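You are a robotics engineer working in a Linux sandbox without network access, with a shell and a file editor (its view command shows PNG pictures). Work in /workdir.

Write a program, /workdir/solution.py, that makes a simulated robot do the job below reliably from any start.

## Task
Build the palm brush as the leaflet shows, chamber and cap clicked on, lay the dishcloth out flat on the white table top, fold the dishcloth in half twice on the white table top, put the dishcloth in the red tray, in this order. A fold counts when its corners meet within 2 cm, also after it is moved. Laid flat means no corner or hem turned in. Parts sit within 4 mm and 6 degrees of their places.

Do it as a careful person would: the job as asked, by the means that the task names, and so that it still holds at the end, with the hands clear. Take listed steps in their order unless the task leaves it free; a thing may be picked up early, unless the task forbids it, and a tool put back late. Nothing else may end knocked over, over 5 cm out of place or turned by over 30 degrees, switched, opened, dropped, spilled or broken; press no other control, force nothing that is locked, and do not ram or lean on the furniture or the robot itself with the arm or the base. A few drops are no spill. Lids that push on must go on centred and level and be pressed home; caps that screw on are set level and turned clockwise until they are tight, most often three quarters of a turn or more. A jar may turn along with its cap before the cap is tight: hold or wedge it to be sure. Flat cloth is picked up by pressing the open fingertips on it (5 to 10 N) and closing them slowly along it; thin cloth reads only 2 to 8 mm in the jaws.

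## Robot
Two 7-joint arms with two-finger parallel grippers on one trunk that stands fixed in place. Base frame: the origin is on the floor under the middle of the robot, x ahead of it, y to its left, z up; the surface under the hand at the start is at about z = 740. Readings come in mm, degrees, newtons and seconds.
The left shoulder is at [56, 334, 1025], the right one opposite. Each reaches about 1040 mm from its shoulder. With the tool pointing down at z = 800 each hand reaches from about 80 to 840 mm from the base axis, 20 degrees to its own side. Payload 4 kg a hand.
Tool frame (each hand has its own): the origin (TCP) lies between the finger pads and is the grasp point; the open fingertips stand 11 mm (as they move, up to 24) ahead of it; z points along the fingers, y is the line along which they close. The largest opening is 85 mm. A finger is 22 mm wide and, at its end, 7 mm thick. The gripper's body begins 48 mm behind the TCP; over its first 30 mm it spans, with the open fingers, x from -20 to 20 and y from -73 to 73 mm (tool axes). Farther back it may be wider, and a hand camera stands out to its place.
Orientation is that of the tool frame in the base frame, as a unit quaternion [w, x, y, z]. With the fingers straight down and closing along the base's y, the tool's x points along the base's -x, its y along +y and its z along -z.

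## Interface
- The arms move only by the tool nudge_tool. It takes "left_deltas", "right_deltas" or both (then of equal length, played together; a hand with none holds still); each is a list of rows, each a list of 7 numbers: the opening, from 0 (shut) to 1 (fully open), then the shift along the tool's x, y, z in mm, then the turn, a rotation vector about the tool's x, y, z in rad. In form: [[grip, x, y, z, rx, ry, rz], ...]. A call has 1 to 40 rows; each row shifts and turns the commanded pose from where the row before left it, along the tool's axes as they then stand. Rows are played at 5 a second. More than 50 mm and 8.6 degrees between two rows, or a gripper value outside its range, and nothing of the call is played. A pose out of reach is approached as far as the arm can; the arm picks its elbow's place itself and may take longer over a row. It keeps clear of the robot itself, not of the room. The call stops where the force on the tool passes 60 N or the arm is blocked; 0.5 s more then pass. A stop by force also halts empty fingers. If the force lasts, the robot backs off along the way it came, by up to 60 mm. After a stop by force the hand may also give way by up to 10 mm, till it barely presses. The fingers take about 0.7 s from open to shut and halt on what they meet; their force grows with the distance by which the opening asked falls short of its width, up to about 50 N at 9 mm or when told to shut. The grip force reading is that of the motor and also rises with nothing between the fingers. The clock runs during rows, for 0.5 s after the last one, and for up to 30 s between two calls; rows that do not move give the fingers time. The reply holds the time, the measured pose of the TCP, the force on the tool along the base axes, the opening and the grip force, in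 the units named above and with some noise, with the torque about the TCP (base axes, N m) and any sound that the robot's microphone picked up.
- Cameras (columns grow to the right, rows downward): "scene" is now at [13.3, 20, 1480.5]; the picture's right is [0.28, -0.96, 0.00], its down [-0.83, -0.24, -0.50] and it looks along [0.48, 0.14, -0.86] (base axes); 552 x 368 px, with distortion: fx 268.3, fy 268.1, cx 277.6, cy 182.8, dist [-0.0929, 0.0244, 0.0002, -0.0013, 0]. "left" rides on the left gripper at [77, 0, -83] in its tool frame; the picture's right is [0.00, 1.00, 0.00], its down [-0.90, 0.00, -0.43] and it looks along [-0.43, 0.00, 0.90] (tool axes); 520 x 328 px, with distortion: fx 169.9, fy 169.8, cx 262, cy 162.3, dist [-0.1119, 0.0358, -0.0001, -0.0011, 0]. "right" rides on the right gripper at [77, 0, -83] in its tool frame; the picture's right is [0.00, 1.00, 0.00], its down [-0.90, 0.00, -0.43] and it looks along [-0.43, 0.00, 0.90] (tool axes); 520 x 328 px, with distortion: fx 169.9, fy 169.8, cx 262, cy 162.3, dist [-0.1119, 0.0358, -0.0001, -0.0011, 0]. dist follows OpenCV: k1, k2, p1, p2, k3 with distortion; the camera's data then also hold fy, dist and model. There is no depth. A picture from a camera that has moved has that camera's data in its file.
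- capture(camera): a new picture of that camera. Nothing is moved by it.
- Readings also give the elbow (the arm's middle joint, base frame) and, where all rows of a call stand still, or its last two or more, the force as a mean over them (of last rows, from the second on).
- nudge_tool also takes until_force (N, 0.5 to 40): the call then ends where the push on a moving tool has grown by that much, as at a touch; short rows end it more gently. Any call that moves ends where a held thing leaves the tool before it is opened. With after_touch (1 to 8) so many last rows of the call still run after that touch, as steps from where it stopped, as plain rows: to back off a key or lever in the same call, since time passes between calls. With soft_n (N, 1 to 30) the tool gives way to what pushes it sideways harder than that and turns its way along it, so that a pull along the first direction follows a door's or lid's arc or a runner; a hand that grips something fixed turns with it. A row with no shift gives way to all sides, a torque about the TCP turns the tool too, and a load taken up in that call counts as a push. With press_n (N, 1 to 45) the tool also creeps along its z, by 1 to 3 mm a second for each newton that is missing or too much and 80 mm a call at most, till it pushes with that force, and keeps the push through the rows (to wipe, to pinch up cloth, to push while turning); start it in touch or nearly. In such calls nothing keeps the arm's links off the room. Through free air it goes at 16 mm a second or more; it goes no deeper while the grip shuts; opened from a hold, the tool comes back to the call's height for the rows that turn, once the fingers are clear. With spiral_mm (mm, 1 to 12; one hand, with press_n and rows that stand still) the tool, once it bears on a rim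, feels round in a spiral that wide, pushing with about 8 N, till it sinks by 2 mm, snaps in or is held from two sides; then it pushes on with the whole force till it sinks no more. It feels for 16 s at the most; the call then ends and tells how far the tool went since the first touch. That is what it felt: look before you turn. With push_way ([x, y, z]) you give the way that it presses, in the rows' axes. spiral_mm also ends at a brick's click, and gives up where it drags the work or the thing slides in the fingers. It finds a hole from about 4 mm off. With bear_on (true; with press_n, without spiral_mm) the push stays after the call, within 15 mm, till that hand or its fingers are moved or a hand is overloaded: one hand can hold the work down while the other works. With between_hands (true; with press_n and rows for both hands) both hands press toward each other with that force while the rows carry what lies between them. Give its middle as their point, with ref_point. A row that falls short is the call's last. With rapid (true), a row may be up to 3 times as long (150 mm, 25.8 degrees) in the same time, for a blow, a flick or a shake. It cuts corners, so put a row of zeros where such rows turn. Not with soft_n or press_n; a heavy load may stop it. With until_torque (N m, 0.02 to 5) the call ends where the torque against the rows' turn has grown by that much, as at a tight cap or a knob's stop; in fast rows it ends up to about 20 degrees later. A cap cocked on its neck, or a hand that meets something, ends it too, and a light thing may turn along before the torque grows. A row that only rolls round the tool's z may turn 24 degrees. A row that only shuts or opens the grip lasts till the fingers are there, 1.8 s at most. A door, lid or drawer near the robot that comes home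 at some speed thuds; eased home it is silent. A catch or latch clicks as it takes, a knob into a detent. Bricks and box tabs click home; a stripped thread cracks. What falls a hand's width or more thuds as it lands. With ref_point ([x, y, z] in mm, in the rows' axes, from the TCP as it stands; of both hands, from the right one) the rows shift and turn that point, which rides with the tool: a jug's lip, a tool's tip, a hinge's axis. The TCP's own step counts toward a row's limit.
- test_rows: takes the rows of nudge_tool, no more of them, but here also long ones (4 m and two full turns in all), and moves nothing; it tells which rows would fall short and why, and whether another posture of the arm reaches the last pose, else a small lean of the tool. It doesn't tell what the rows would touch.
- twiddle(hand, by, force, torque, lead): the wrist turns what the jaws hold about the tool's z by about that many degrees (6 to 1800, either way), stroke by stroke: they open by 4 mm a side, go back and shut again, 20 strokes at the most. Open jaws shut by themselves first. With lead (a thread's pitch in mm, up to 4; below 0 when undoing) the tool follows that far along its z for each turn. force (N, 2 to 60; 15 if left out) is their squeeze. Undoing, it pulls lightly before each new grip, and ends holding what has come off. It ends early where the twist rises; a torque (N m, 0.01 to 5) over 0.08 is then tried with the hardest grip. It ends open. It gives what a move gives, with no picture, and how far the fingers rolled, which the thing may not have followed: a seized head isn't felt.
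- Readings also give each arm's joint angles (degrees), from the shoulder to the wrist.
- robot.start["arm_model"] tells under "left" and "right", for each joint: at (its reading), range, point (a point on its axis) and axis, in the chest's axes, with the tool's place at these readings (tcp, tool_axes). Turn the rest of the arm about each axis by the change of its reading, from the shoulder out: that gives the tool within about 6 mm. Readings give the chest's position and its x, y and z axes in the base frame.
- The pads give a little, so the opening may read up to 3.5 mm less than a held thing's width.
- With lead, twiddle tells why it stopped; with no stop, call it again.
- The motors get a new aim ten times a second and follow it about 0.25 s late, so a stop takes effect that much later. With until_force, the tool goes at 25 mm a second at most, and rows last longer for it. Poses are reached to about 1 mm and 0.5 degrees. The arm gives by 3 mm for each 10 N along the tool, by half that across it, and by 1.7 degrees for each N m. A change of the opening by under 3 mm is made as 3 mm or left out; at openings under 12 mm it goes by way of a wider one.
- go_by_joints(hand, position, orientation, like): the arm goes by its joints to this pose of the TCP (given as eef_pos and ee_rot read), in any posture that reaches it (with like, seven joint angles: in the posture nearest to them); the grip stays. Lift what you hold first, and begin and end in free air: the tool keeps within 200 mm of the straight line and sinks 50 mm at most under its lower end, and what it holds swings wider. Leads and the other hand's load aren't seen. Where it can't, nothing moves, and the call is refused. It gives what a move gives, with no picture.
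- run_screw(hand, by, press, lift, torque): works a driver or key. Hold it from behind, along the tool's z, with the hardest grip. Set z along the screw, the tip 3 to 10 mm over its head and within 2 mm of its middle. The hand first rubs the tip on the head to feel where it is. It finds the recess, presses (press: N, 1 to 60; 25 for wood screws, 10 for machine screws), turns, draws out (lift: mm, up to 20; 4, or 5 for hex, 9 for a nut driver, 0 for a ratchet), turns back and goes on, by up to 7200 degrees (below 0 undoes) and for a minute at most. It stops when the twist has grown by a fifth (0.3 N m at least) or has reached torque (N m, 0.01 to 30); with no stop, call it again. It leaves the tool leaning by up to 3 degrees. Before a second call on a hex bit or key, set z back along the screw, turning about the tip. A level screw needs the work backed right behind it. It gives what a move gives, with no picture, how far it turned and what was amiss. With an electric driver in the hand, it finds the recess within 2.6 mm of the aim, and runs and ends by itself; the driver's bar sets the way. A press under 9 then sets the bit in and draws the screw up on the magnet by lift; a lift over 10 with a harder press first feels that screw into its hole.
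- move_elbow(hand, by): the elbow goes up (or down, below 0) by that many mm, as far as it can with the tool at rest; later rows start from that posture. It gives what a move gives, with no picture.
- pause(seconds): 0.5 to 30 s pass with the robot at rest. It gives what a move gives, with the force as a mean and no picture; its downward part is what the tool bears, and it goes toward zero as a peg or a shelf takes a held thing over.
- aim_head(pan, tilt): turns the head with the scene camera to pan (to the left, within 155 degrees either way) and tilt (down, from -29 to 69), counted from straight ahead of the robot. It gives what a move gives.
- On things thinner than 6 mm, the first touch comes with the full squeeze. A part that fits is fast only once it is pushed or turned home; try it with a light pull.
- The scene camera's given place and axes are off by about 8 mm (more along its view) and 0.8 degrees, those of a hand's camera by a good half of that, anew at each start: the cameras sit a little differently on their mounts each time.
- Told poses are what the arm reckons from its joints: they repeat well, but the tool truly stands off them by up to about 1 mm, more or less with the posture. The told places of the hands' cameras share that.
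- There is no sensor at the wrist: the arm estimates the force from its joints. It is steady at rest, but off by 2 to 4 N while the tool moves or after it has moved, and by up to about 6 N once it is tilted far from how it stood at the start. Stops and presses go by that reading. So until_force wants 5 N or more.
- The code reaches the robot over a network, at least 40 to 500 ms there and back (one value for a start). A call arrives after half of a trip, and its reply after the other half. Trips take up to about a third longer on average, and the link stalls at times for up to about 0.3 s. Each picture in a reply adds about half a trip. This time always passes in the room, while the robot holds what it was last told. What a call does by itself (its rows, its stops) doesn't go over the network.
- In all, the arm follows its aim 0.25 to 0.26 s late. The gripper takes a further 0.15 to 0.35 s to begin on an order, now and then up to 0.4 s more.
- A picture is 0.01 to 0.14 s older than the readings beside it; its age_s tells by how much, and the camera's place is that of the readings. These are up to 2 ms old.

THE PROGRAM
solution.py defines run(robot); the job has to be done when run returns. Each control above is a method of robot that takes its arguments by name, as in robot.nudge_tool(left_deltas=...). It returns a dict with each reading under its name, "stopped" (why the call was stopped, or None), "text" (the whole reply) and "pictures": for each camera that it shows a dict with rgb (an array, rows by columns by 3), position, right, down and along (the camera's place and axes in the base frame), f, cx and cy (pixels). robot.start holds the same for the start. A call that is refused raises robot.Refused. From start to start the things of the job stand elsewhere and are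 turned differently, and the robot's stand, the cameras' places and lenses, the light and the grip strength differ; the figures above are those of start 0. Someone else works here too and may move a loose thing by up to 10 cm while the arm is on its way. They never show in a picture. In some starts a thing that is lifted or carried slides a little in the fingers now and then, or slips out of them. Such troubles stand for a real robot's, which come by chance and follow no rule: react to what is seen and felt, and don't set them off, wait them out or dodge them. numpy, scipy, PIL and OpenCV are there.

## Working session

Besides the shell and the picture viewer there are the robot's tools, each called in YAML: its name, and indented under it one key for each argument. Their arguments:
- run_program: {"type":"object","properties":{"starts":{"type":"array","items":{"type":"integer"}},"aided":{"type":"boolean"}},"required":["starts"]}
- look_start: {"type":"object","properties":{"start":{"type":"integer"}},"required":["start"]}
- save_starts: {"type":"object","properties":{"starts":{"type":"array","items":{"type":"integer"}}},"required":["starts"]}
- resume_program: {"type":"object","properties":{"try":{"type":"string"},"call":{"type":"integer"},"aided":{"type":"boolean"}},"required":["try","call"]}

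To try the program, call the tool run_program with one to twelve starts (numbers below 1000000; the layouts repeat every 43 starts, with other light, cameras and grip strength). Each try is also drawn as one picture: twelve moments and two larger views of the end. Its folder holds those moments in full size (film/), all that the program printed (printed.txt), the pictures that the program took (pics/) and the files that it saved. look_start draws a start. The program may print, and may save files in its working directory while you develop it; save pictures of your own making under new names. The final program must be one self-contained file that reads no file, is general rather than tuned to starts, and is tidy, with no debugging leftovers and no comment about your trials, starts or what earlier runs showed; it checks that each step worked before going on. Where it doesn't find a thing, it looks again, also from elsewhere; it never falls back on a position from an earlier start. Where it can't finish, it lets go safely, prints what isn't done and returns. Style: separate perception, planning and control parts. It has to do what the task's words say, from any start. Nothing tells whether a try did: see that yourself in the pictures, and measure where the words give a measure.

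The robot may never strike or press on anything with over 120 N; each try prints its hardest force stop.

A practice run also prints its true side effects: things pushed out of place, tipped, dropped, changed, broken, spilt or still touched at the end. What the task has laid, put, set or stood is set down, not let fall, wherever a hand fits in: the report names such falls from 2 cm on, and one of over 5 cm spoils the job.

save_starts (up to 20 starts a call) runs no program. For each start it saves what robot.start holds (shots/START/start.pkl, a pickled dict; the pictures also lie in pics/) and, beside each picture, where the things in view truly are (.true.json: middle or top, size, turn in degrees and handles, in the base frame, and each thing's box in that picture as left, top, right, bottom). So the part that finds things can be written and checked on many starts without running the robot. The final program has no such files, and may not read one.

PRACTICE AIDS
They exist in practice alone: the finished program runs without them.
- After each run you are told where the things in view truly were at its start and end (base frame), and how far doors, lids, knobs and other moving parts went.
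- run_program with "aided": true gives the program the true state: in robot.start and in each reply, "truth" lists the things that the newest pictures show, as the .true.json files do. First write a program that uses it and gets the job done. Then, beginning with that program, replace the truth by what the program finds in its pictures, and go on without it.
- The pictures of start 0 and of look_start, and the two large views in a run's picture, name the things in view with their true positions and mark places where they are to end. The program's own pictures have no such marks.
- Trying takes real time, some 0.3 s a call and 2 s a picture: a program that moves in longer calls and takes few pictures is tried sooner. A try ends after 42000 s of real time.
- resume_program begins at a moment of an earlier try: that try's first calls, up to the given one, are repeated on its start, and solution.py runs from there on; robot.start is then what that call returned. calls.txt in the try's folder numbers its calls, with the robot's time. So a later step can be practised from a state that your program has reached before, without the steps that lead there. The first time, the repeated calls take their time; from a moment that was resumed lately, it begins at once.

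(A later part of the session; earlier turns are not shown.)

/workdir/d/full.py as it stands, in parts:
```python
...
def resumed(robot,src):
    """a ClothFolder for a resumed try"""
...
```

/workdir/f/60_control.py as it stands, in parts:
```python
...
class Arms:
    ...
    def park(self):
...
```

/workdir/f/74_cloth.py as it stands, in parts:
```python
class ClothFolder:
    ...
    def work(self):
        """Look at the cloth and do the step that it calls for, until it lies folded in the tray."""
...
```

```bash
cd /workdir; cat f/00_head.py f/30_cloth.py f/72_brush.py f/52_brushplan.py
```

```text
"""Build the palm brush, lay the dishcloth flat, fold it twice and put it in the tray.

The file has five parts: geometry, perception (pictures to measurements), planning
(measurements to poses), control (poses to robot calls) and the job that joins them.
Lengths are in mm, angles in degrees, forces in N; places are in the base frame.
"""
import itertools
import math
from contextlib import suppress
from dataclasses import dataclass, field, replace
from functools import cached_property

import cv2
import numpy as np
from scipy.ndimage import gaussian_filter1d
from scipy.optimize import least_squares
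from scipy.spatial import cKDTree
from scipy.spatial.transform import Rotation

HANDS = ("left", "right")
SIDE = {"left": 1, "right": -1}
SHOULDER = {"left": np.array([60.0, 330.0, 1025.0]), "right": np.array([60.0, -330.0, 1025.0])}
WRIST_TO_TCP = 309.5
WRIST_RANGE = (255.0, 722.0)  # usable distances from shoulder to wrist
CAMERA_ON_TOOL = np.array([77.0, 0.0, -83.0])
FULL_OPEN = 85.0
CRUISE_Z = 890.0  # fingertips at this height pass over everything on the table
TABLE_Z = 740.0
WORK_AREA = ((260.0, -520.0), (840.0, 520.0))

TRAY_SIZE = (210.0, 200.0)
TRAY_RIM_Z = TABLE_Z + 28
TRAY_FLOOR_Z = TABLE_Z + 4
CLOTH_SIDE = 296.0
STRIPE_PITCH = CLOTH_SIDE / 6
STRIPE_WIDTH = STRIPE_PITCH / 4
LEAFLET_FOOT = 700.0  # leaflets may stand anywhere beyond this x
LEAFLET_SLOPE = 0.5  # how far a leaflet leans back for each mm of its height


class Trouble(Exception):
    """A step did not go as planned."""
@dataclass(frozen=True)
class Table:
    """The two edges of the white table top that lie near the work."""

    front: float
    right: float


def find_table(view):
    top = TopView(view, TABLE_Z, (120, -780), (640, 0), 3.0)
    white = top.shape(cv2.MORPH_OPEN, (np.hypot(top.red, top.blue) < 0.17) & (top.light > -0.75), 15)
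    for patch in top.patches(white & top.seen)[:1]:
        x, y = np.moveaxis(np.where(patch[..., None], top.places, np.inf), -1, 0)
        fronts, rights = x.min(axis=0)[patch.any(axis=0)], y.min(axis=1)[patch.any(axis=1)]
        return Table(float(np.percentile(fronts, 25)), float(np.percentile(rights, 35)))
    return None


@dataclass(frozen=True)
class Corner:
    """A point of the cloth's outline that sticks out."""

    place: np.ndarray
    outward: np.ndarray
    quality: float  # 1 for one of the cloth's own corners lying open, 0 for a round fold
    even: bool = False  # whether two hems of the same colour meet here


@dataclass(frozen=True)
class Frame:
    """The corners of a flat or folded cloth, anticlockwise, and how far short of each the outline stays."""

    corners: np.ndarray
    cuts: np.ndarray

    @property
    def sides(self):
        return np.linalg.norm(np.roll(self.corners, -1, axis=0) - self.corners, axis=1)

    @property
    def middles(self):
        return (np.roll(self.corners, -1, axis=0) + self.corners) / 2

    def fits(self, first, second, cut):
        """Whether its sides have lengths within these ranges, in turn, and no corner lacks more than cut."""
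        low, high = np.transpose([first, second] * 2)
        return bool(((low < self.sides) & (self.sides < high) & (self.cuts < cut)).all())


class Cloth:
    """The cloth's outline on the table, and its pattern."""

    def __init__(self, outline, whole, blue_at):
        self.outline = outline  # anticlockwise, a point each millimetre
        self.whole = whole  # whether all of it was in view
        self.blue_at = blue_at
        moments = cv2.moments(outline.astype(np.float32))
        self.area = moments["m00"]
        self.centre = np.array([moments["m10"], moments["m01"]]) / self.area

    def _edge(self, index, first, last):
        """The middle and direction of a stretch of the outline, and how far it strays from straight."""
        points = self.outline[np.arange(index + first, index + last) % len(self.outline)]
        middle = points.mean(axis=0)
        way = np.linalg.svd(points - middle, full_matrices=False)[2][0]
        return middle, way * np.sign(way @ (points[-1] - points[0])), np.abs((points - middle) @ left_of(way)).max()

    def _pattern_match(self, place, first, second):
        """How well the stripes between two edges agree with a corner's, and whether just one hem is pale."""
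        spots = grid_of((3, 3), (66, 66), 2.0)
        blue = self.blue_at(place + spots @ [first, second]).ravel()
        shifts = list(itertools.product((-1, 2, STRIPE_WIDTH - 1, STRIPE_WIDTH + 2), repeat=2))
        patterns = [((spots + shift) % STRIPE_PITCH > STRIPE_WIDTH).all(axis=-1).ravel() for shift in shifts]
        matches = np.corrcoef([blue + 1e-6 * spots[..., 0].ravel(), *patterns])[0, 1:]
        return float(matches.max()), bool(np.ptp(shifts[matches.argmax()]) > STRIPE_WIDTH / 2)

    def _bend(self, index, near, far):
        """Where the stretches of outline on either side of a point meet: place, directions, turn and stray."""
        (before, coming, stray), (after, going, other) = self._edge(index, -far, -near), self._edge(index, near, far)
        place = before + coming * np.linalg.lstsq(np.array([coming, going]).T, after - before, rcond=None)[0][0]
        return place, coming, going, wrap(heading(going) - heading(coming)), max(stray, other)

    def corner_toward(self, direction):
        """The point that lies farthest this way; of a corner, the point where its edges meet."""
        index = int((self.outline @ toward(direction)).argmax())
        _, coming, _, turn, _ = self._bend(index, 3, 22)
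        tip = Corner(self.outline[index], -left_of(toward(heading(coming) + turn / 2)), 0.45 * ramp(turn, 35, 90))
        for _ in range(3):
            place, coming, going, turn, stray = self._bend(index, 10, 48)
            if not 50 < turn < 150:
                return tip
            index = int(np.linalg.norm(self.outline - place, axis=1).argmin())
        point, outward = self.outline[index], -left_of(toward(heading(coming) + turn / 2))
        cut = norm(place - point) * np.sign((place - point) @ outward)
        match, mixed = self._pattern_match(place, -coming, going)
        quality = ramp(turn, 50, 75) * ramp(cut, 20, 10) * ramp(stray, 9, 3) * (1 + 2 * ramp(match, 0.4, 0.82)) / 3
        corner = Corner(place if cut < 11 else point, outward, float(quality), match > 0.65 and not mixed)
        return max(tip, corner, key=lambda found: found.quality)

    def frame(self, line):
        """The four-sided frame that fits the outline, its first side running about along line."""
        centre, _, angle = cv2.minAreaRect(self.outline.astype(np.float32))
        angle = line + wrap(angle - line, 90)
        axes = np.array([toward(angle), toward(angle + 90)])
        local = (self.outline - centre) @ axes.T
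        half, corners = np.abs(local).max(axis=0), []
        for signs in ((-1, -1), (1, -1), (1, 1), (-1, 1)):
            inside = half - local * signs
            edges = []
            for along, across, length, breadth in ((*inside.T, *half), (*inside.T[::-1], *half[::-1])):
                near = (along > 0.2 * length) & (along < 1.1 * length) & (across < 0.7 * breadth)
                edges.append(np.polyfit(along[near], across[near], 1) if near.sum() > 8 else (0.0, 0.0))
            (slope, offset), (other_slope, other_offset) = edges
            meeting = np.linalg.lstsq([[-slope, 1], [1, -other_slope]], [offset, other_offset], rcond=None)[0]
            corners.append(centre + (half - meeting) * signs @ axes)
        return Frame(np.array(corners), cKDTree(self.outline).query(corners)[0])

    def extremes(self):
        """All corners and bulges, at least 30 mm apart."""
        found = []
        for corner in sorted(map(self.corner_toward, range(0, 360, 12)), key=lambda corner: -corner.quality):
            if all(norm(corner.place - other.place) > 30 for other in found):
                found.append(corner)
        return found

    def distance_from(self, other):
        """How far this outline typically lies from another, where it was in view."""
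        return float(np.percentile(cKDTree(other.outline).query(self.outline)[0], 40))


def find_cloth(views, table, cell=1.5):
    """The cloth in these pictures, or None. It is deep blue with pale stripes, also along two hems."""
    tops = [TopView(view, TABLE_Z + 1, (table.front - 20, table.right - 20), (880, 360), cell) for view in views]
    top, seen = tops[0], np.any([top.seen for top in tops], axis=0)
    blue = np.min([np.where(top.seen, np.minimum(top.blue - top.red, 3.5 * top.blue), 9) for top in tops], axis=0) * seen
    for patch in top.patches(top.shape(cv2.MORPH_CLOSE, blue > 0.45, 20))[:1]:
        if patch.sum() * cell ** 2 < 3000:
            break
        near = top.shape(cv2.MORPH_DILATE, patch, 26)
        around = (top.shape(cv2.MORPH_DILATE, patch, 60) & ~near & seen & (np.abs(blue) < 0.13)).astype(np.float32)
        bare = cv2.GaussianBlur(blue * around, (0, 0), 20 / cell) / (cv2.GaussianBlur(around, (0, 0), 20 / cell) + 1e-4)
        pale = top.shape(cv2.MORPH_OPEN, near & (cv2.GaussianBlur(blue, (0, 0), 0.8) - bare > 0.1), 4)
        hems = top.shape(cv2.MORPH_OPEN, top.shape(cv2.MORPH_CLOSE, pale, 30) & ~patch, 6)
        patch = top.shape(cv2.MORPH_CLOSE, patch | hems, 22)
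        return Cloth(top.outline(patch), not (top.shape(cv2.MORPH_DILATE, patch, 8) & ~seen).any(),
                     lambda places: top.read(blue, places))
    return None
class BrushBuilder:
    """Stacks the parts in the dish: grid, head, chamber, cap."""

    def __init__(self, arms, lookout):
        self.arms, self.lookout = arms, lookout
        self.columns = np.zeros((0, 3))
        self.place = None  # of the brush
        self.on_top = None  # the part that was last let go on the brush
        self.held = None  # the hand that holds a part, and the pose at which it took it

    def build(self):
        for below, part in zip((DISH, DISH, HEAD, CHAMBER), BRUSH[1:]):
            persist(f"fit the {part.name}", lambda: self.fit(part, below), 5, self.let_go)
            report(f"The {part.name} is in place.")

    def fit(self, part, below):
        if self.on_top is part:
            self.on_top = None
            source = at_height(self.place, TABLE_Z + part.seat_height)
        else:
            source = self.survey(part, below)
        target = at_height(self.place, TABLE_Z + max(part.seat_height, 24))
        hand, take, put = plan_transfer(part, source, target, self.columns)
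        centre = self.measure(hand, part, source, take.yaw, take.width)
        self.pick(hand, part, take.shifted(at_height(centre - source[:2], 0.0)))
        snaps = self.arms.snaps
        self.set_down(hand, part, below, put.shifted(-at_height(self.place, 0.0)))
        self.on_top = part
        if part.clicks and self.arms.snaps == snaps:
            hand = self.push_home(part)
        self.place = self.measure(hand, part, at_height(self.place, TABLE_Z + part.seat_height),
                                  self.arms.pose(hand).yaw, FULL_OPEN)
        if part.clicks and self.arms.snaps == snaps:
            raise Trouble(f"the {part.name} did not click")

    def survey(self, part, below):
        """Find the brush, the next part and whatever is in the way; return the part's place."""
        self.place = self.lookout.locate(below, TABLE_Z + below.seat_height)
        source = self.lookout.locate(part, TABLE_Z, avoid=[self.place])
        view = self.lookout.overview()
        known = [(self.place, DISH.diameter / 2, DISH.height),
                 (self.place, below.diameter / 2, below.seat_height + below.height)]
        for other in BRUSH[BRUSH.index(part) + 1:]:
            place = find_part(view, other, avoid=[self.place, source])
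            known += [] if place is None else [(place, other.diameter / 2, other.height)]
        self.columns = away_from(find_clutter(view), source, part.diameter / 2 + 22)
        for place, radius, height in known:
            self.columns = away_from(self.columns, place, radius + 15)
        self.columns = np.vstack([self.columns] + [columns_of(place, radius, TABLE_Z + height)
                                                   for place, radius, height in known])
        return at_height(source, TABLE_Z)

    def measure(self, hand, part, place, yaw, width, hanging=0.0):
        """The exact centre of a part whose underside is at about this place."""
        tip_z = max(place[2] + part.height + 15, TABLE_Z + 65) + hanging
        over = max(tip_z, self.columns[:, 2].max() + 15 + hanging)
        for _ in range(3):
            pose = plan_view(hand, place[:2], tip_z, yaw, width, Obstacles(self.columns, place[:2]))
            self.arms.fly({hand: pose}, over)
            view = self.arms.look(hand)
            rough = find_part(view, part, (place[:2] - 25, place[:2] + 25), place[2])
            centre = None if rough is None else fit_circle(view, part, rough, place[2])
            if centre is None:
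                break
            if norm(centre - view.position[:2]) < 14:
                return centre
            place = at_height(centre, place[2])
        raise Trouble(f"the {part.name} is not where it was seen")

    def pick(self, hand, part, take):
        arms = self.arms
        arms.fly({hand: take.raised(38)}, over=arms.pose(hand).tip[2])
        arms.move({hand: take}, step=5.0, within=2.5, until_force=12)
        arms.settle({hand: take})
        self.held = hand, take.spread(part.diameter)
        arms.move({hand: self.held[1].opened(part.diameter - 9)})
        arms.set_width([hand], part.diameter - 9)
        if abs(arms.width(hand) - part.diameter + 0.6) > 2.5:
            raise Trouble(f"the fingers missed the {part.name}")
        arms.rise([hand], 40)

    def set_down(self, hand, part, below, offset):
        """Set the held part on the one below; offset is the pose for that, less the brush's place."""
        arms, width = self.arms, part.diameter - 9
        self.place = self.measure(hand, below, at_height(self.place, TABLE_Z + below.seat_height),
                                  offset.yaw, width, hanging=part.grip_height)
        if not arms.holds(hand):
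            raise Trouble(f"the {part.name} slipped out of the fingers")
        put = offset.shifted(at_height(self.place, 0.0)).spread(part.diameter).opened(width)
        arms.fly({hand: put.raised(30)}, over=put.tip[2] + 30)
        arms.settle({hand: put.raised(19 if part is CAP else 15)})
        arms.press_down(hand, 7, 12)
        short = arms.pose(hand).tcp[2] - put.tcp[2]
        report(f"  set down {short:.1f} high")
        if short > 5.5:
            arms.rise([hand], 25)
            raise Trouble(f"the {part.name} did not go in")
        arms.set_width([hand], part.diameter + 10)
        self.held = None
        arms.rise([hand], 35)

    def push_home(self, part):
        """Push on the part's top with the fingertips; return the hand that did it."""
        arms = self.arms
        top = at_height(self.place, TABLE_Z + part.seat_height + part.height)
        hand, push = plan_push(top, 26.0 if part is CHAMBER else 6.0, self.columns)
        if norm(arms.pose(hand).tip - top) > 100:
            arms.park()
        arms.fly({hand: push.raised(20)}, over=top[2] + 15)
        arms.settle({hand: push.raised(6)})
        arms.push_until_snap(hand)
        arms.rise([hand], 20)
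        return hand

    def let_go(self):
        """Put a part that is still held back where it was taken, and open the hand."""
        if self.held:
            (hand, take), self.held = self.held, None
            if self.arms.holds(hand):
                self.arms.fly({hand: take.raised(20).opened(self.arms.asked_width[hand])},
                              over=self.arms.pose(hand).tip[2])
                self.arms.press_down(hand, 7, 10)
            self.arms.set_width([hand], min(take.width + 16, FULL_OPEN))
            self.arms.rise([hand], 40)
def plan_grip(hand, tip, pitch, width, obstacles):
    """The clearest pose at this pitch about the closing line, with its merit; None if out of reach."""
    best = None
    for yaw in usable_yaws(hand, tip):
        pose = Pose.at_tip(tip, yaw, toward(yaw) * pitch, width)
        if all(within_reach(hand, pose.raised(rise)) for rise in (0, 40)):
            merit = min(obstacles.clearance(pose), 16) - 0.004 * abs(wrist_turn(hand, tip, yaw) - 150)
            if best is None or merit > best[1]:
                best = pose, merit
    return best


def plan_transfer(part, source, target, columns):
    """The hand and its poses for taking a part at source and setting it down upright at target.

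    Both are places of the part's underside.
    """
    width = min(part.diameter + 22, FULL_OPEN)
    around = [Obstacles(away_from(columns, place, 45 if place[2] > TABLE_Z else 0), place[:2])
              for place in (source, target)]
    plans = []
    for hand in HANDS:
        for pitch in (0, 6, -6, 12, -12, 18, -18, 24, -24, 32, -32):
            lift = [0, 0, part.grip_height + 11 * math.sin(math.radians(abs(pitch))) * (part is not GRID)]
            grips = [plan_grip(hand, place + lift, pitch, width, near) for place, near in zip((source, target), around)]
            if None not in grips:
                far = max(norm(place[:2] - SHOULDER[hand][:2]) for place in (source, target))
                merit = min(grips[0][1], grips[1][1]) - 0.3 * abs(pitch) - 0.004 * far
                plans.append((merit, hand, grips[0][0], grips[1][0]))
    if not plans:
        raise Trouble(f"neither hand reaches both the {part.name} and its place")
    return max(plans, key=lambda plan: plan[0])[1:]


def plan_push(place, width, columns):
    """The hand and its pose for pushing straight down on the top of the brush."""
    hand = nearer_hand(place)
    obstacles = Obstacles(away_from(columns, place, 45), place[:2])
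    for pitch in (0, 4, -4, 8, -8, 12, -12, 18, -18, 24, -24):
        grip = plan_grip(hand, place, pitch, width, obstacles)
        if grip:
            return hand, grip[0]
    raise Trouble("the brush is out of reach")
```

```bash
cd /workdir; cat f/60_control.py f/50_reach.py; cat mk; for f in d/common.py d/cloth.py d/full.py d/t2.py d/t3.py; do echo "#### $f"; cat $f; done
```

```text
# ======================================================================================
# Control
# ======================================================================================

class Arms:
    """Moves the two hands along straight lines and keeps the latest readings."""

    def __init__(self, robot):
        self.robot = robot
        self.reading = dict(robot.start)
        self.asked_width = {hand: min(self.width(hand), FULL_OPEN) for hand in HANDS}
        self.mount_error = {camera: np.zeros(6) for camera in (*HANDS, "scene")}
        self.calls = self.snaps = 0

    def call(self, control, **arguments):
        reply = getattr(self.robot, control)(**arguments)
        self.reading.update(reply)
        self.calls += 1
        self.snaps += sum(line.startswith("heard") and ("snap" in line or "click" in line)
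                          for line in reply["text"].splitlines())
        return reply

    # Readings

    def width(self, hand):
        return self.reading[hand + "_grip_width"]

    def squeeze(self, hand):
        return self.reading[hand + "_grasp_force"]

    def force(self, hand):
        return np.array(self.reading[hand + "_wrist_force"], float)

    def pose(self, hand):
        axes = tool_axes(self.reading, hand)
        lean = unit(-axes[:2, 2]) * math.degrees(math.acos(min(1.0, -axes[2, 2])))
        upright = turning([*left_of(lean), 0]).T @ axes
        tcp, yaw = np.array(self.reading[hand + "_eef_pos"], float), heading(upright[:2, 1]) - 90
        missing = 180 - self.reading[hand + "_joint angles"][6] - wrist_turn(hand, tcp, yaw)
        return Pose(tcp, yaw + SIDE[hand] * 360 * round(missing / 360), lean, self.asked_width[hand])

    def look(self, camera):
        reply = self.call("capture", camera=camera)
        tool = None if camera == "scene" else self.pose(camera).opened(self.width(camera))
        return View(reply["pictures"][camera], self.mount_error[camera], tool)

    # Moves

    @staticmethod
    def _row(before, after):
        shift = before.axes.T @ (after.tcp - before.tcp)
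        turn = Rotation.from_matrix(before.axes.T @ after.axes).as_rotvec()
        return [float(x) for x in (np.clip(after.width / FULL_OPEN, 0, 1), *shift, *turn)]

    def _steps(self, way, step, turn):
        """Cut a way, a list of {hand: pose}, into the poses of single rows."""
        now = {hand: self.pose(hand) for hand in HANDS if any(hand in stop for stop in way)}
        steps = [now]
        for stop in way:
            goal = {**now, **stop}
            count = 1
            for hand in now:
                a, b = now[hand], goal[hand]
                angle = math.hypot(b.yaw - a.yaw, norm(b.lean - a.lean))
                count = max(count, math.ceil(norm(b.tcp - a.tcp) / step), math.ceil(angle / turn))
            steps += [{hand: now[hand].blend(goal[hand], (i + 1) / count) for hand in now}
                      for i in range(count)]
            now = goal
        return steps

    def _rows(self, steps):
        return {hand + "_deltas": [self._row(a[hand], b[hand]) for a, b in zip(steps, steps[1:])]
                for hand in steps[0]}

    def _play(self, steps, **options):
        """Play the steps; return the reason if they were cut short."""
        for first in range(0, len(steps) - 1, 40):
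            part = steps[first:first + 41]
            self.call("nudge_tool", **self._rows(part), **options)
            self.asked_width.update({hand: pose.width for hand, pose in part[-1].items()})
            if self.reading["stopped"]:
                return self.reading["stopped"]
            if "out of reach" in self.reading["text"]:
                return "out of reach"
        return None

    def _distance(self, hand, pose):
        """How far the hand is from a pose; a degree counts like a millimetre."""
        turn = Rotation.from_matrix(tool_axes(self.reading, hand).T @ pose.axes).magnitude()
        return norm(pose.tcp - self.reading[hand + "_eef_pos"]) + math.degrees(turn)

    def move(self, *way, step=30.0, turn=6.0, within=8.0, **options):
        """Go through the stops of a way. Raise Trouble if the hands do not arrive."""
        steps = self._steps(way, step, turn)
        reason = self._play(steps, **options)
        for _ in range(3):
            if reason and "left the tool" in reason:
                gaps = [sum(self._distance(hand, pose) + abs(pose.width - self.width(hand))
                            for hand, pose in stop.items()) for stop in steps[:-1]]
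                steps = self._steps(steps[int(np.argmin(gaps)) + 1:], step, turn)
                reason = self._play(steps, **options)
        if reason and any(self._distance(hand, pose) > within for hand, pose in steps[-1].items()):
            raise Trouble(f"a move ended early ({reason})")

    def travel(self, *way):
        """Move quickly through free air."""
        self.move(*way, step=46.0, turn=8.0)

    def settle(self, goal, step=15.0):
        """Move, then take out what error is left."""
        self.move(goal, step=step)
        if any(norm(self.pose(hand).tcp - pose.tcp) > 0.6 for hand, pose in goal.items()):
            self.move(goal)

    def fly(self, goal, over=CRUISE_Z):
        """Go up until the fingertips are at height over, across, and down to the goal."""
        def high(hand, pose):
            return reaching(hand, pose.tip_at(max(pose.tip[2], over)))
        way = [{hand: high(hand, self.pose(hand)) for hand in goal},
               {hand: high(hand, pose) for hand, pose in goal.items()}, goal]
        self.travel(*way)

    def rise(self, hands, by):
        self.move({hand: reaching(hand, self.pose(hand).raised(by)) for hand in hands}, step=15.0)

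    def park(self):
        goal = {hand: parked(hand) for hand in HANDS
                if self._distance(hand, parked(hand)) > 10}
        if goal:
            self.fly(goal)
        for hand in goal:
            if abs(self.reading[hand + "_joint angles"][2]) > 48:
                self.straighten(hand)

    def straighten(self, hand):
        """Bring the elbow back above the line from shoulder to wrist; for a hand in free air."""
        pose = self.pose(hand)
        bearing = heading(pose.tcp[:2] - SHOULDER[hand][:2])
        joints = [-SIDE[hand] * bearing, 20, 0, 90, 0, 70, 180 - wrist_turn(hand, pose.tcp, pose.yaw)]
        x, y, z, w = Rotation.from_matrix(pose.axes).as_quat()
        try:
            self.call("go_by_joints", hand=hand, position=pose.tcp.tolist(),
                      orientation=[w, x, y, z], like=joints)
        except self.robot.Refused:
            pass

    # Fingers and forces

    def holds(self, hand):
        return self.asked_width[hand] < self.width(hand) - 0.8 and self.squeeze(hand) > 5

    def set_width(self, hands, width):
        self.move({hand: self.pose(hand).opened(width) for hand in hands})

    def press(self, hands, force, widths, shifts=None):
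        """Push along the fingers with this force while they go through these openings.

        With shifts, each hand slides that far over the table from the fourth row on.
        """
        rows = {}
        for hand in hands:
            step = self.pose(hand).axes.T @ at_height(shifts[hand], 0.0) / (len(widths) - 3) if shifts else np.zeros(3)
            rows[hand + "_deltas"] = [[float(width) / FULL_OPEN, *(step * (row >= 3)).tolist(), 0, 0, 0]
                                      for row, width in enumerate(widths)]
        self.call("nudge_tool", **rows, press_n=force)
        self.asked_width.update({hand: float(widths[-1]) for hand in hands})

    def press_down(self, hand, force, rows, shift=(0, 0)):
        """Push straight down, however the hand leans, while shifting it a little."""
        axes = self.pose(hand).axes
        step = axes.T @ at_height(shift, 0.0) / 3
        grip = self.asked_width[hand] / FULL_OPEN
        deltas = [[grip, *(step * (row < 3)).tolist(), 0, 0, 0] for row in range(rows)]
        self.call("nudge_tool", **{hand + "_deltas": deltas}, press_n=force, push_way=(-axes[2]).tolist())

    def push_until_snap(self, hand):
        """Push down harder and harder, making up for the arm's outward give, then ease off."""
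        give = unit(self.pose(hand).tcp[:2] - SHOULDER[hand][:2]) * 0.13
        snaps, pushed = self.snaps, 0.0
        for force in (8, 18, 27, 36, 45):
            if self.snaps == snaps:
                self.press_down(hand, force, 7, -give * (force - pushed))
                report(f"  push {force} {self.pose(hand).tip} {self.force(hand)}")
                pushed = force
        if self.snaps == snaps:
            self.move({hand: self.pose(hand).raised(-3)}, step=1.0)
        self.move({hand: self.pose(hand).shifted(at_height(give * pushed, 0.3 * pushed + 2))}, step=4.0)
# ======================================================================================
# Planning
# ======================================================================================

def within_reach(hand, pose):
    distance = norm(pose.wrist - SHOULDER[hand])
    return WRIST_RANGE[0] <= distance <= WRIST_RANGE[1]


def reaching(hand, pose, along=None):
    """The pose, leant about the fingertips as little as reach demands.

    It leans either way along the given line, or else along the line to the hand's shoulder.
    """
    along = unit(SHOULDER[hand][:2] - pose.tcp[:2]) if along is None else along
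    tip = pose.tip
    for angle in sorted(range(-60, 61), key=abs):
        leant = Pose.at_tip(tip, pose.yaw, pose.lean + along * angle, pose.width)
        if within_reach(hand, leant) and norm(leant.lean) < 62:
            return leant
    raise Trouble(f"the {hand} hand cannot reach there")


def usable_yaws(hand, place, step=15):
    """The yaws that the hand's wrist can take at a place."""
    bearing = heading(np.asarray(place)[:2] - SHOULDER[hand][:2])
    return [bearing + SIDE[hand] * turn for turn in range(15, 321, step)]


def nearer_hand(place):
    return min(HANDS, key=lambda hand: norm(place[:2] - SHOULDER[hand][:2]))


def parked(hand):
    """Out to the side, where the hand hides nothing from the head's camera."""
    return Pose.at_tip([390, SIDE[hand] * 600, 1030], SIDE[hand] * 150, width=FULL_OPEN)


def camera_above(hand, place, tip_z, yaw, width):
    """The pose that holds the hand's camera straight above a place."""
    pose = Pose.at_tip(at_height(place + toward(yaw) * CAMERA_ON_TOOL[0], tip_z), yaw, width=width)
    for _ in range(3):
        pose = reaching(hand, Pose.at_tip(pose.tip, yaw, width=width))
        pose = pose.shifted(at_height(place - (pose.tcp + pose.axes @ CAMERA_ON_TOOL)[:2], 0.0))
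    return reaching(hand, pose)


def hand_spheres(pose):
    """Spheres that cover the hand: their centres and radii."""
    half, tip = pose.width / 2, finger_reach(pose.width)
    spheres = [[*CAMERA_ON_TOOL + [0, 0, -12], 32], [0, 0, -100, 42], [0, 0, -160, 46], [0, 0, -60, 24]]
    for side in (-1, 1):
        spheres += [[x, side * (half + 4), tip - 5, 5] for x in (-6, 6)]
        spheres += [[0, side * (half + 5), tip - 22, 11], [0, side * (half + 15), tip - 45, 14],
                    [0, side * (48 + 0.26 * half), -52, 16]]
    spheres = np.array(spheres, float)
    return pose.tcp + spheres[:, :3] @ pose.axes.T, spheres[:, 3]


class Obstacles:
    """Upright columns (x, y, top), and the leaflets, which lean back behind whatever is farthest."""

    def __init__(self, columns, target):
        columns = np.asarray(columns, float).reshape(-1, 3)
        self.columns = columns[np.linalg.norm(columns[:, :2] - target, axis=1) < 330]
        self.leaflet_foot = max(LEAFLET_FOOT, target[0] + 45)

    def clearance(self, pose):
        """The least distance from the hand to an obstacle, 40 mm at most."""
        centres, radii = hand_spheres(pose)
        behind = self.leaflet_foot + LEAFLET_SLOPE * (centres[:, 2] - TABLE_Z) - centres[:, 0]
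        gaps = behind / math.hypot(1, LEAFLET_SLOPE)
        if len(self.columns):
            offsets = centres[:, None] - self.columns
            offsets[..., 2] = np.maximum(offsets[..., 2], 0)
            gaps = np.minimum(gaps, np.linalg.norm(offsets, axis=-1).min(axis=1))
        return min(40.0, float((gaps - radii).min()))


def plan_view(hand, place, tip_z, yaw, width, obstacles):
    """A clear pose for looking straight down at a place, with about this yaw if possible."""
    poses = [camera_above(hand, place, tip_z, other, width) for other in [yaw, *usable_yaws(hand, place, 30)]]
    poses = [pose for pose in poses if 5 < wrist_turn(hand, pose.tcp, pose.yaw) < 330]
    return max(poses, key=lambda pose: min(obstacles.clearance(pose), 15)
               - 0.02 * abs(pose.yaw - yaw) - 0.4 * norm(pose.lean))
#!/bin/bash
cd /workdir
python - "$@" <<'P'
import sys,glob
s='\n\n'.join(open(f).read().rstrip('\n')+'\n' for f in sorted(glob.glob('f/*.py')))
if len(sys.argv)>1: s+='\n\n'+open('d/common.py').read()+''.join('\n'+open('d/'+n+'.py').read() for n in sys.argv[1:])
open('solution.py','w').write(s); compile(s,'solution.py','exec')
P
#### d/common.py
import pickle, os, re
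np.set_printoptions(precision=1,suppress=True,linewidth=200)
def startno(): return int(re.findall(r'start(\d+)',os.getcwd())[-1])
def runno(): return int(re.findall(r'(\d+)_start\d+',os.getcwd())[-1])
TRUTH={}; DEV={}
def note_truth(r):
    t=r.get('truth')
    if t is None: return
    if isinstance(t,dict) and 'things' in t: t=t['things']
    for x in t: TRUTH[x['name']]=x
class Spy:
    """dev wrapper: records truth and pictures"""
    def __init__(s,robot):
        s.r=robot; s.start=robot.start; s.Refused=robot.Refused; s.last=dict(robot.start); s.n=0; s.calls=0; note_truth(robot.start); DEV['spy']=s
    def __getattr__(s,k):
        f=getattr(s.r,k)
        def g(**kw):
            r=f(**kw); note_truth(r); s.calls+=1
            if k=='capture':
                c=kw['camera']; s.n+=1
                pic=dict(r['pictures'][c]); pic['rgb']=np.asarray(pic['rgb'],np.uint8)
                pickle.dump({'cam':c,'pic':pic,'truth':dict(TRUTH),'err':DEV['arms'].mount_error[c].copy(),'read':{a:b for a,b in s.last.items() if a not in('pictures','truth','arm_model')}},open(f'v{s.n:03d}_{c}.pkl','wb'))
            elif k!='test_rows':
                if k=='go_by_joints': log('  by joints '+str(s.last[kw['hand']+'_joint angles']))
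                s.last.update(r)
                x=[x[:150] for x in r['text'].split('\n') if 'reach' in x or 'meet' in x or ('stopped' in x) or 'heard' in x]
                if x: log('  ! '+str(x))
            return r
        return g
def log(text):
    s=DEV['spy']; line=f"{s.last['time']:.0f} c{s.calls} v{s.n} {text}"
    with open('log.txt','a') as f: f.write(line+'\n')
def report(text): log(text)
_init=Arms.__init__
def _i(s,r): DEV['arms']=s; _init(s,r)
Arms.__init__=_i
#### d/cloth.py
def cc(): return np.array(TRUTH['dishcloth']['own_corners'])
def gaps():
    c=cc(); o=np.argsort(np.linalg.norm(c-c[0],axis=1)); d=np.linalg.norm(c[:,None]-c,axis=-1)
    if d.max()<100: return f"SPREAD {d.max():.0f} {(c[1:]-c[0])[:,:2].astype(int).tolist()}"
    if d[0,o[1]]<80: return f"gaps {(c[o[1]]-c[0]).astype(int).tolist()} {(c[o[2]]-c[o[3]]).astype(int).tolist()}"
    return f"sides {[int(norm(c[i]-c[i-1])) for i in range(4)]} z {(c[:,2]-740).astype(int).tolist()}"
def show(tag):
    t=TRUTH['dishcloth']
    log(f"{tag} open {t['lies_open']} top {t['top_z']-740:.0f} at {[int(x) for x in t['centre'][:2]]} {gaps()}")
def rel(tag):
    A=DEV['arms']; out=''
    for h in HANDS:
        p=A.pose(h); c=cc(); k=int(np.argmin(np.linalg.norm(c-p.tip,axis=1))); e=c[k]-p.tip
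        out+=f" | {h[0]} "+(f"c{k} {e.round().astype(int).tolist()} " if norm(e)<60 else '')+f"w{A.width(h)} f{A.squeeze(h):.0f} l{norm(p.lean):.0f}"
    log('  '+tag+out)
def after(cls,name,fn):
    f=getattr(cls,name)
    def g(*a,**k):
        r=f(*a,**k); fn(name); return r
    setattr(cls,name,g)
for n in('pinch','clamp','lay_down'): after(ClothHands,n,rel)
_n=ClothFolder.next_step
def _next(s,cloth):
    r=_n(s,cloth); f=cloth.frame(s.line); show('SEEN')
    log(f"   area {cloth.area/296**2:.3f} sides {f.sides.round().astype(int).tolist()} cuts {f.cuts.round().astype(int).tolist()} -> {r and r.__name__}")
    DEV['n']=DEV.get('n',0)+1
    if (r and r.__name__ in STOP) or DEV['n']>DEV.get('max',10): raise Done()
    return r
ClothFolder.next_step=_next
class Done(Exception): pass
STOP=[]
def cloth_run(robot):
    robot=Spy(robot); A=Arms(robot); L=Lookout(A)
    for h in HANDS: persist('calibrate',lambda:L.calibrate(h),3,A.park)
    F=ClothFolder(A,L,L.locate(DISH,TABLE_Z)); DEV['F']=F
    try: F.work()
    except Done: log('stopped')
    A.park()
#### d/full.py
_run=run
_ph=plan_hanging
def _near(p): c=cc()[:,:2]; d=np.linalg.norm(c-p,axis=1); return f"c{d.argmin()} d{d.min():.0f}"
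def plan_hanging(corners,*a):
    r=_ph(corners,*a)
    if r: log('   take '+' '.join(f"{_near(k.place)} {'shal' if k.even else 'deep'}" for k in corners)+f' way {a[0]}')
    return r
_pp=plan_presses
def plan_presses(starts,ends,b):
    r=_pp(starts,ends,b)
    log('   draw '+' '.join(f"{_near(k)} {(e-k).astype(int)}" for k,e in zip(starts,ends))+f' {bool(r)}')
    return r
_w=ClothFolder.work
def _work(s):
    if 'F' in DEV: return _w(s)
    DEV['F']=s; T=[TRUTH[p.name] for p in BRUSH]
    log('BRUSH '+str([(round(float(np.hypot(*(np.array(t['centre'][:2])-T[0]['centre'][:2]))),1),round(t['centre'][2]),round(t.get('tilt',0))) for t in T]))
    pickle.dump({'table':vars(s.bench.table),'tray':vars(s.bench.tray),'brush':np.array(T[0]['centre'][:2]),'err':s.arms.mount_error},open('bench.pkl','wb'))
    if s.heaped: s.slide(s.locate())
    _w(s)
ClothFolder.work=_work
def run(robot):
    try: _run(Spy(robot))
    except Done: log('stopped'); DEV['arms'].park()
def resumed(robot,src):
    """a ClothFolder for a resumed try"""
    d=pickle.load(open(f'/workdir/runs/{src}_start{startno()}/bench.pkl','rb'))
    A=Arms(Spy(robot)); A.mount_error=d['err']
    L=Lookout.__new__(Lookout); L.arms=A; L.last=None
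    found=iter([Table(**d['table']),Tray(**{k:v for k,v in d['tray'].items() if k in Tray.__dataclass_fields__})])
    L.search=lambda *a: next(found)
    F=ClothFolder(A,L,d['brush']); del L.search
    F.heaped=False; A.look('left'); F.expected=np.array(TRUTH['dishcloth']['centre'][:2]); DEV['F']=F
    return F
#### d/t2.py
STOP+=['fold_once']; DEV['max']=5
#### d/t3.py
STOP+=['fold_once']; DEV['max']=5
def run(robot):
    F=resumed(robot,'070'); F.draws=2
    try: F.work()
    except Done: pass
```

```bash
cd /workdir
cat > d/t4.py <<'E'
DEV['max']=6
def run(robot):
    F=resumed(robot,'070')
    try: F.work()
    except Done: pass
    F.arms.park()
E
./mk cloth full t4; cat tools/lg; cat tools/lib.py | head -80
```

```text
#!/bin/bash
# lg RUN [pattern] : compact logs
for d in /workdir/runs/$1*; do echo "== ${d##*/}"; grep -v "span\|by joints\|left the tool" $d/log.txt | grep -E "${2:-.}" | cut -c1-170 | head -${3:-32}; grep -A0 "Error" $d/printed.txt | tail -1 | cut -c1-200; done
import glob,pickle,sys,numpy as np,cv2,math
exec('\n'.join(open(f).read() for f in sorted(glob.glob('/workdir/f/*.py'))))
class _T: pass
def load(f,err=None):
    d=pickle.load(open(f,'rb')); c=d['cam']; t=None
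    if err is None: err=d.get('err',np.zeros(6))
    if c!='scene':
        t=_T(); t.tcp=np.array(d['read'][c+'_eef_pos']); t.axes=tool_axes(d['read'],c); t.width=d['read'][c+'_grip_width']
    v=View(d['pic'],err,t); v.truth=d['truth']; v.cam=c; v.file=f; v.read=d['read']; v.tool=t; return v
np.set_printoptions(precision=2,suppress=True,linewidth=150)
def G(p): return sorted(glob.glob('/workdir/runs/'+p))
def sheet(ims,cols,scale=1,out='/workdir/v/a.png'):
    h=max(i.shape[0] for i in ims); w=max(i.shape[1] for i in ims); rows=-(-len(ims)//cols)
    S=np.zeros((rows*h,cols*w,3),np.uint8)
    for k,i in enumerate(ims):
        i=np.clip(i,0,255).astype(np.uint8)
        if i.ndim==2: i=np.dstack([i]*3)
        S[k//cols*h:k//cols*h+i.shape[0],k%cols*w:k%cols*w+i.shape[1]]=i
    cv2.imwrite(out,cv2.resize(S[:,:,::-1],None,fx=scale,fy=scale,interpolation=cv2.INTER_AREA if scale<1 else cv2.INTER_CUBIC))
def crop(v,P,r,z=3):
    u=v.project(np.array(P,float)); im=cv2.getRectSubPix(v.rgb,(2*r,2*r),(float(u[0]),float(u[1]))); return cv2.resize(im,None,fx=z,fy=z,interpolation=cv2.INTER_CUBIC)
def surveys(d):
    """pairs of consecutive left/right views with the cloth, of a run folder"""
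    out=[]
    for f in sorted(glob.glob(d+'/v*_left.pkl')):
        n=int(f[-12:-9]); g=f[:-12]+'%03d_right.pkl'%(n+1)
        import os
        if os.path.exists(g): out.append((f,g))
    return out
def cloth_picture(pair,r=200,cell=1.25,draw=None,c=None):
    vs=[load(f) for f in pair]; t=vs[1].truth['dishcloth']; c=np.array(t['centre'][:2]) if c is None else c
    g=grid_of(c-r,c+r,cell)[::-1,::-1]; acc=0; ws=0
    for v in vs:
        px=v.project(at_height(g,741.)); w=v.shows(px)*np.exp(-np.linalg.norm(g-v.position[:2],axis=-1)/15)+1e-30
        acc=acc+v.sample(px)*w[...,None]; ws=ws+w
    im=np.ascontiguousarray(np.clip(acc/ws[...,None],0,255).astype(np.uint8))
    P=lambda p:(int(round((c[1]+r-p[1])/cell-1)),int(round((c[0]+r-p[0])/cell-1)))
    for k,p in enumerate(t['own_corners']):
        cv2.circle(im,P(p),2,(255,0,0),-1); cv2.putText(im,str(k),(P(p)[0]+4,P(p)[1]),0,.4,(255,0,0))
    cv2.putText(im,pair[0].split('/')[-2]+' '+pair[0][-13:-9]+' %.2f'%t['lies_open'],(3,12),0,.4,(0,0,0))
    if draw: draw(im,P,vs)
    return im
def outline_draw(im,P,vs):
    c=find_cloth(vs,Table(215,-640))
    if c is None: return
    for p in c.outline[::4]: cv2.circle(im,P(p),0,(255,255,0),-1)
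    for k in c.extremes():
        cv2.line(im,P(k.place),P(k.place+k.outward*(5+25*k.quality)),(0,255,0),1)
    for m,w,(a,b) in corner_pairs(c)[:1]: cv2.line(im,P(a.place),P(b.place),(255,0,255),1)
def frame_draw(im,P,vs):
    c=find_cloth(vs,Table(215,-640))
    if c is None: return
    for p in c.outline[::5]: cv2.circle(im,P(p),0,(255,255,0),-1)
    for k in c.frame(90).corners: cv2.circle(im,P(k),1,(0,255,0),-1)
def pair(d,n): return (f'/workdir/runs/{d}/v{n-1:03d}_left.pkl',f'/workdir/runs/{d}/v{n:03d}_right.pkl')
```

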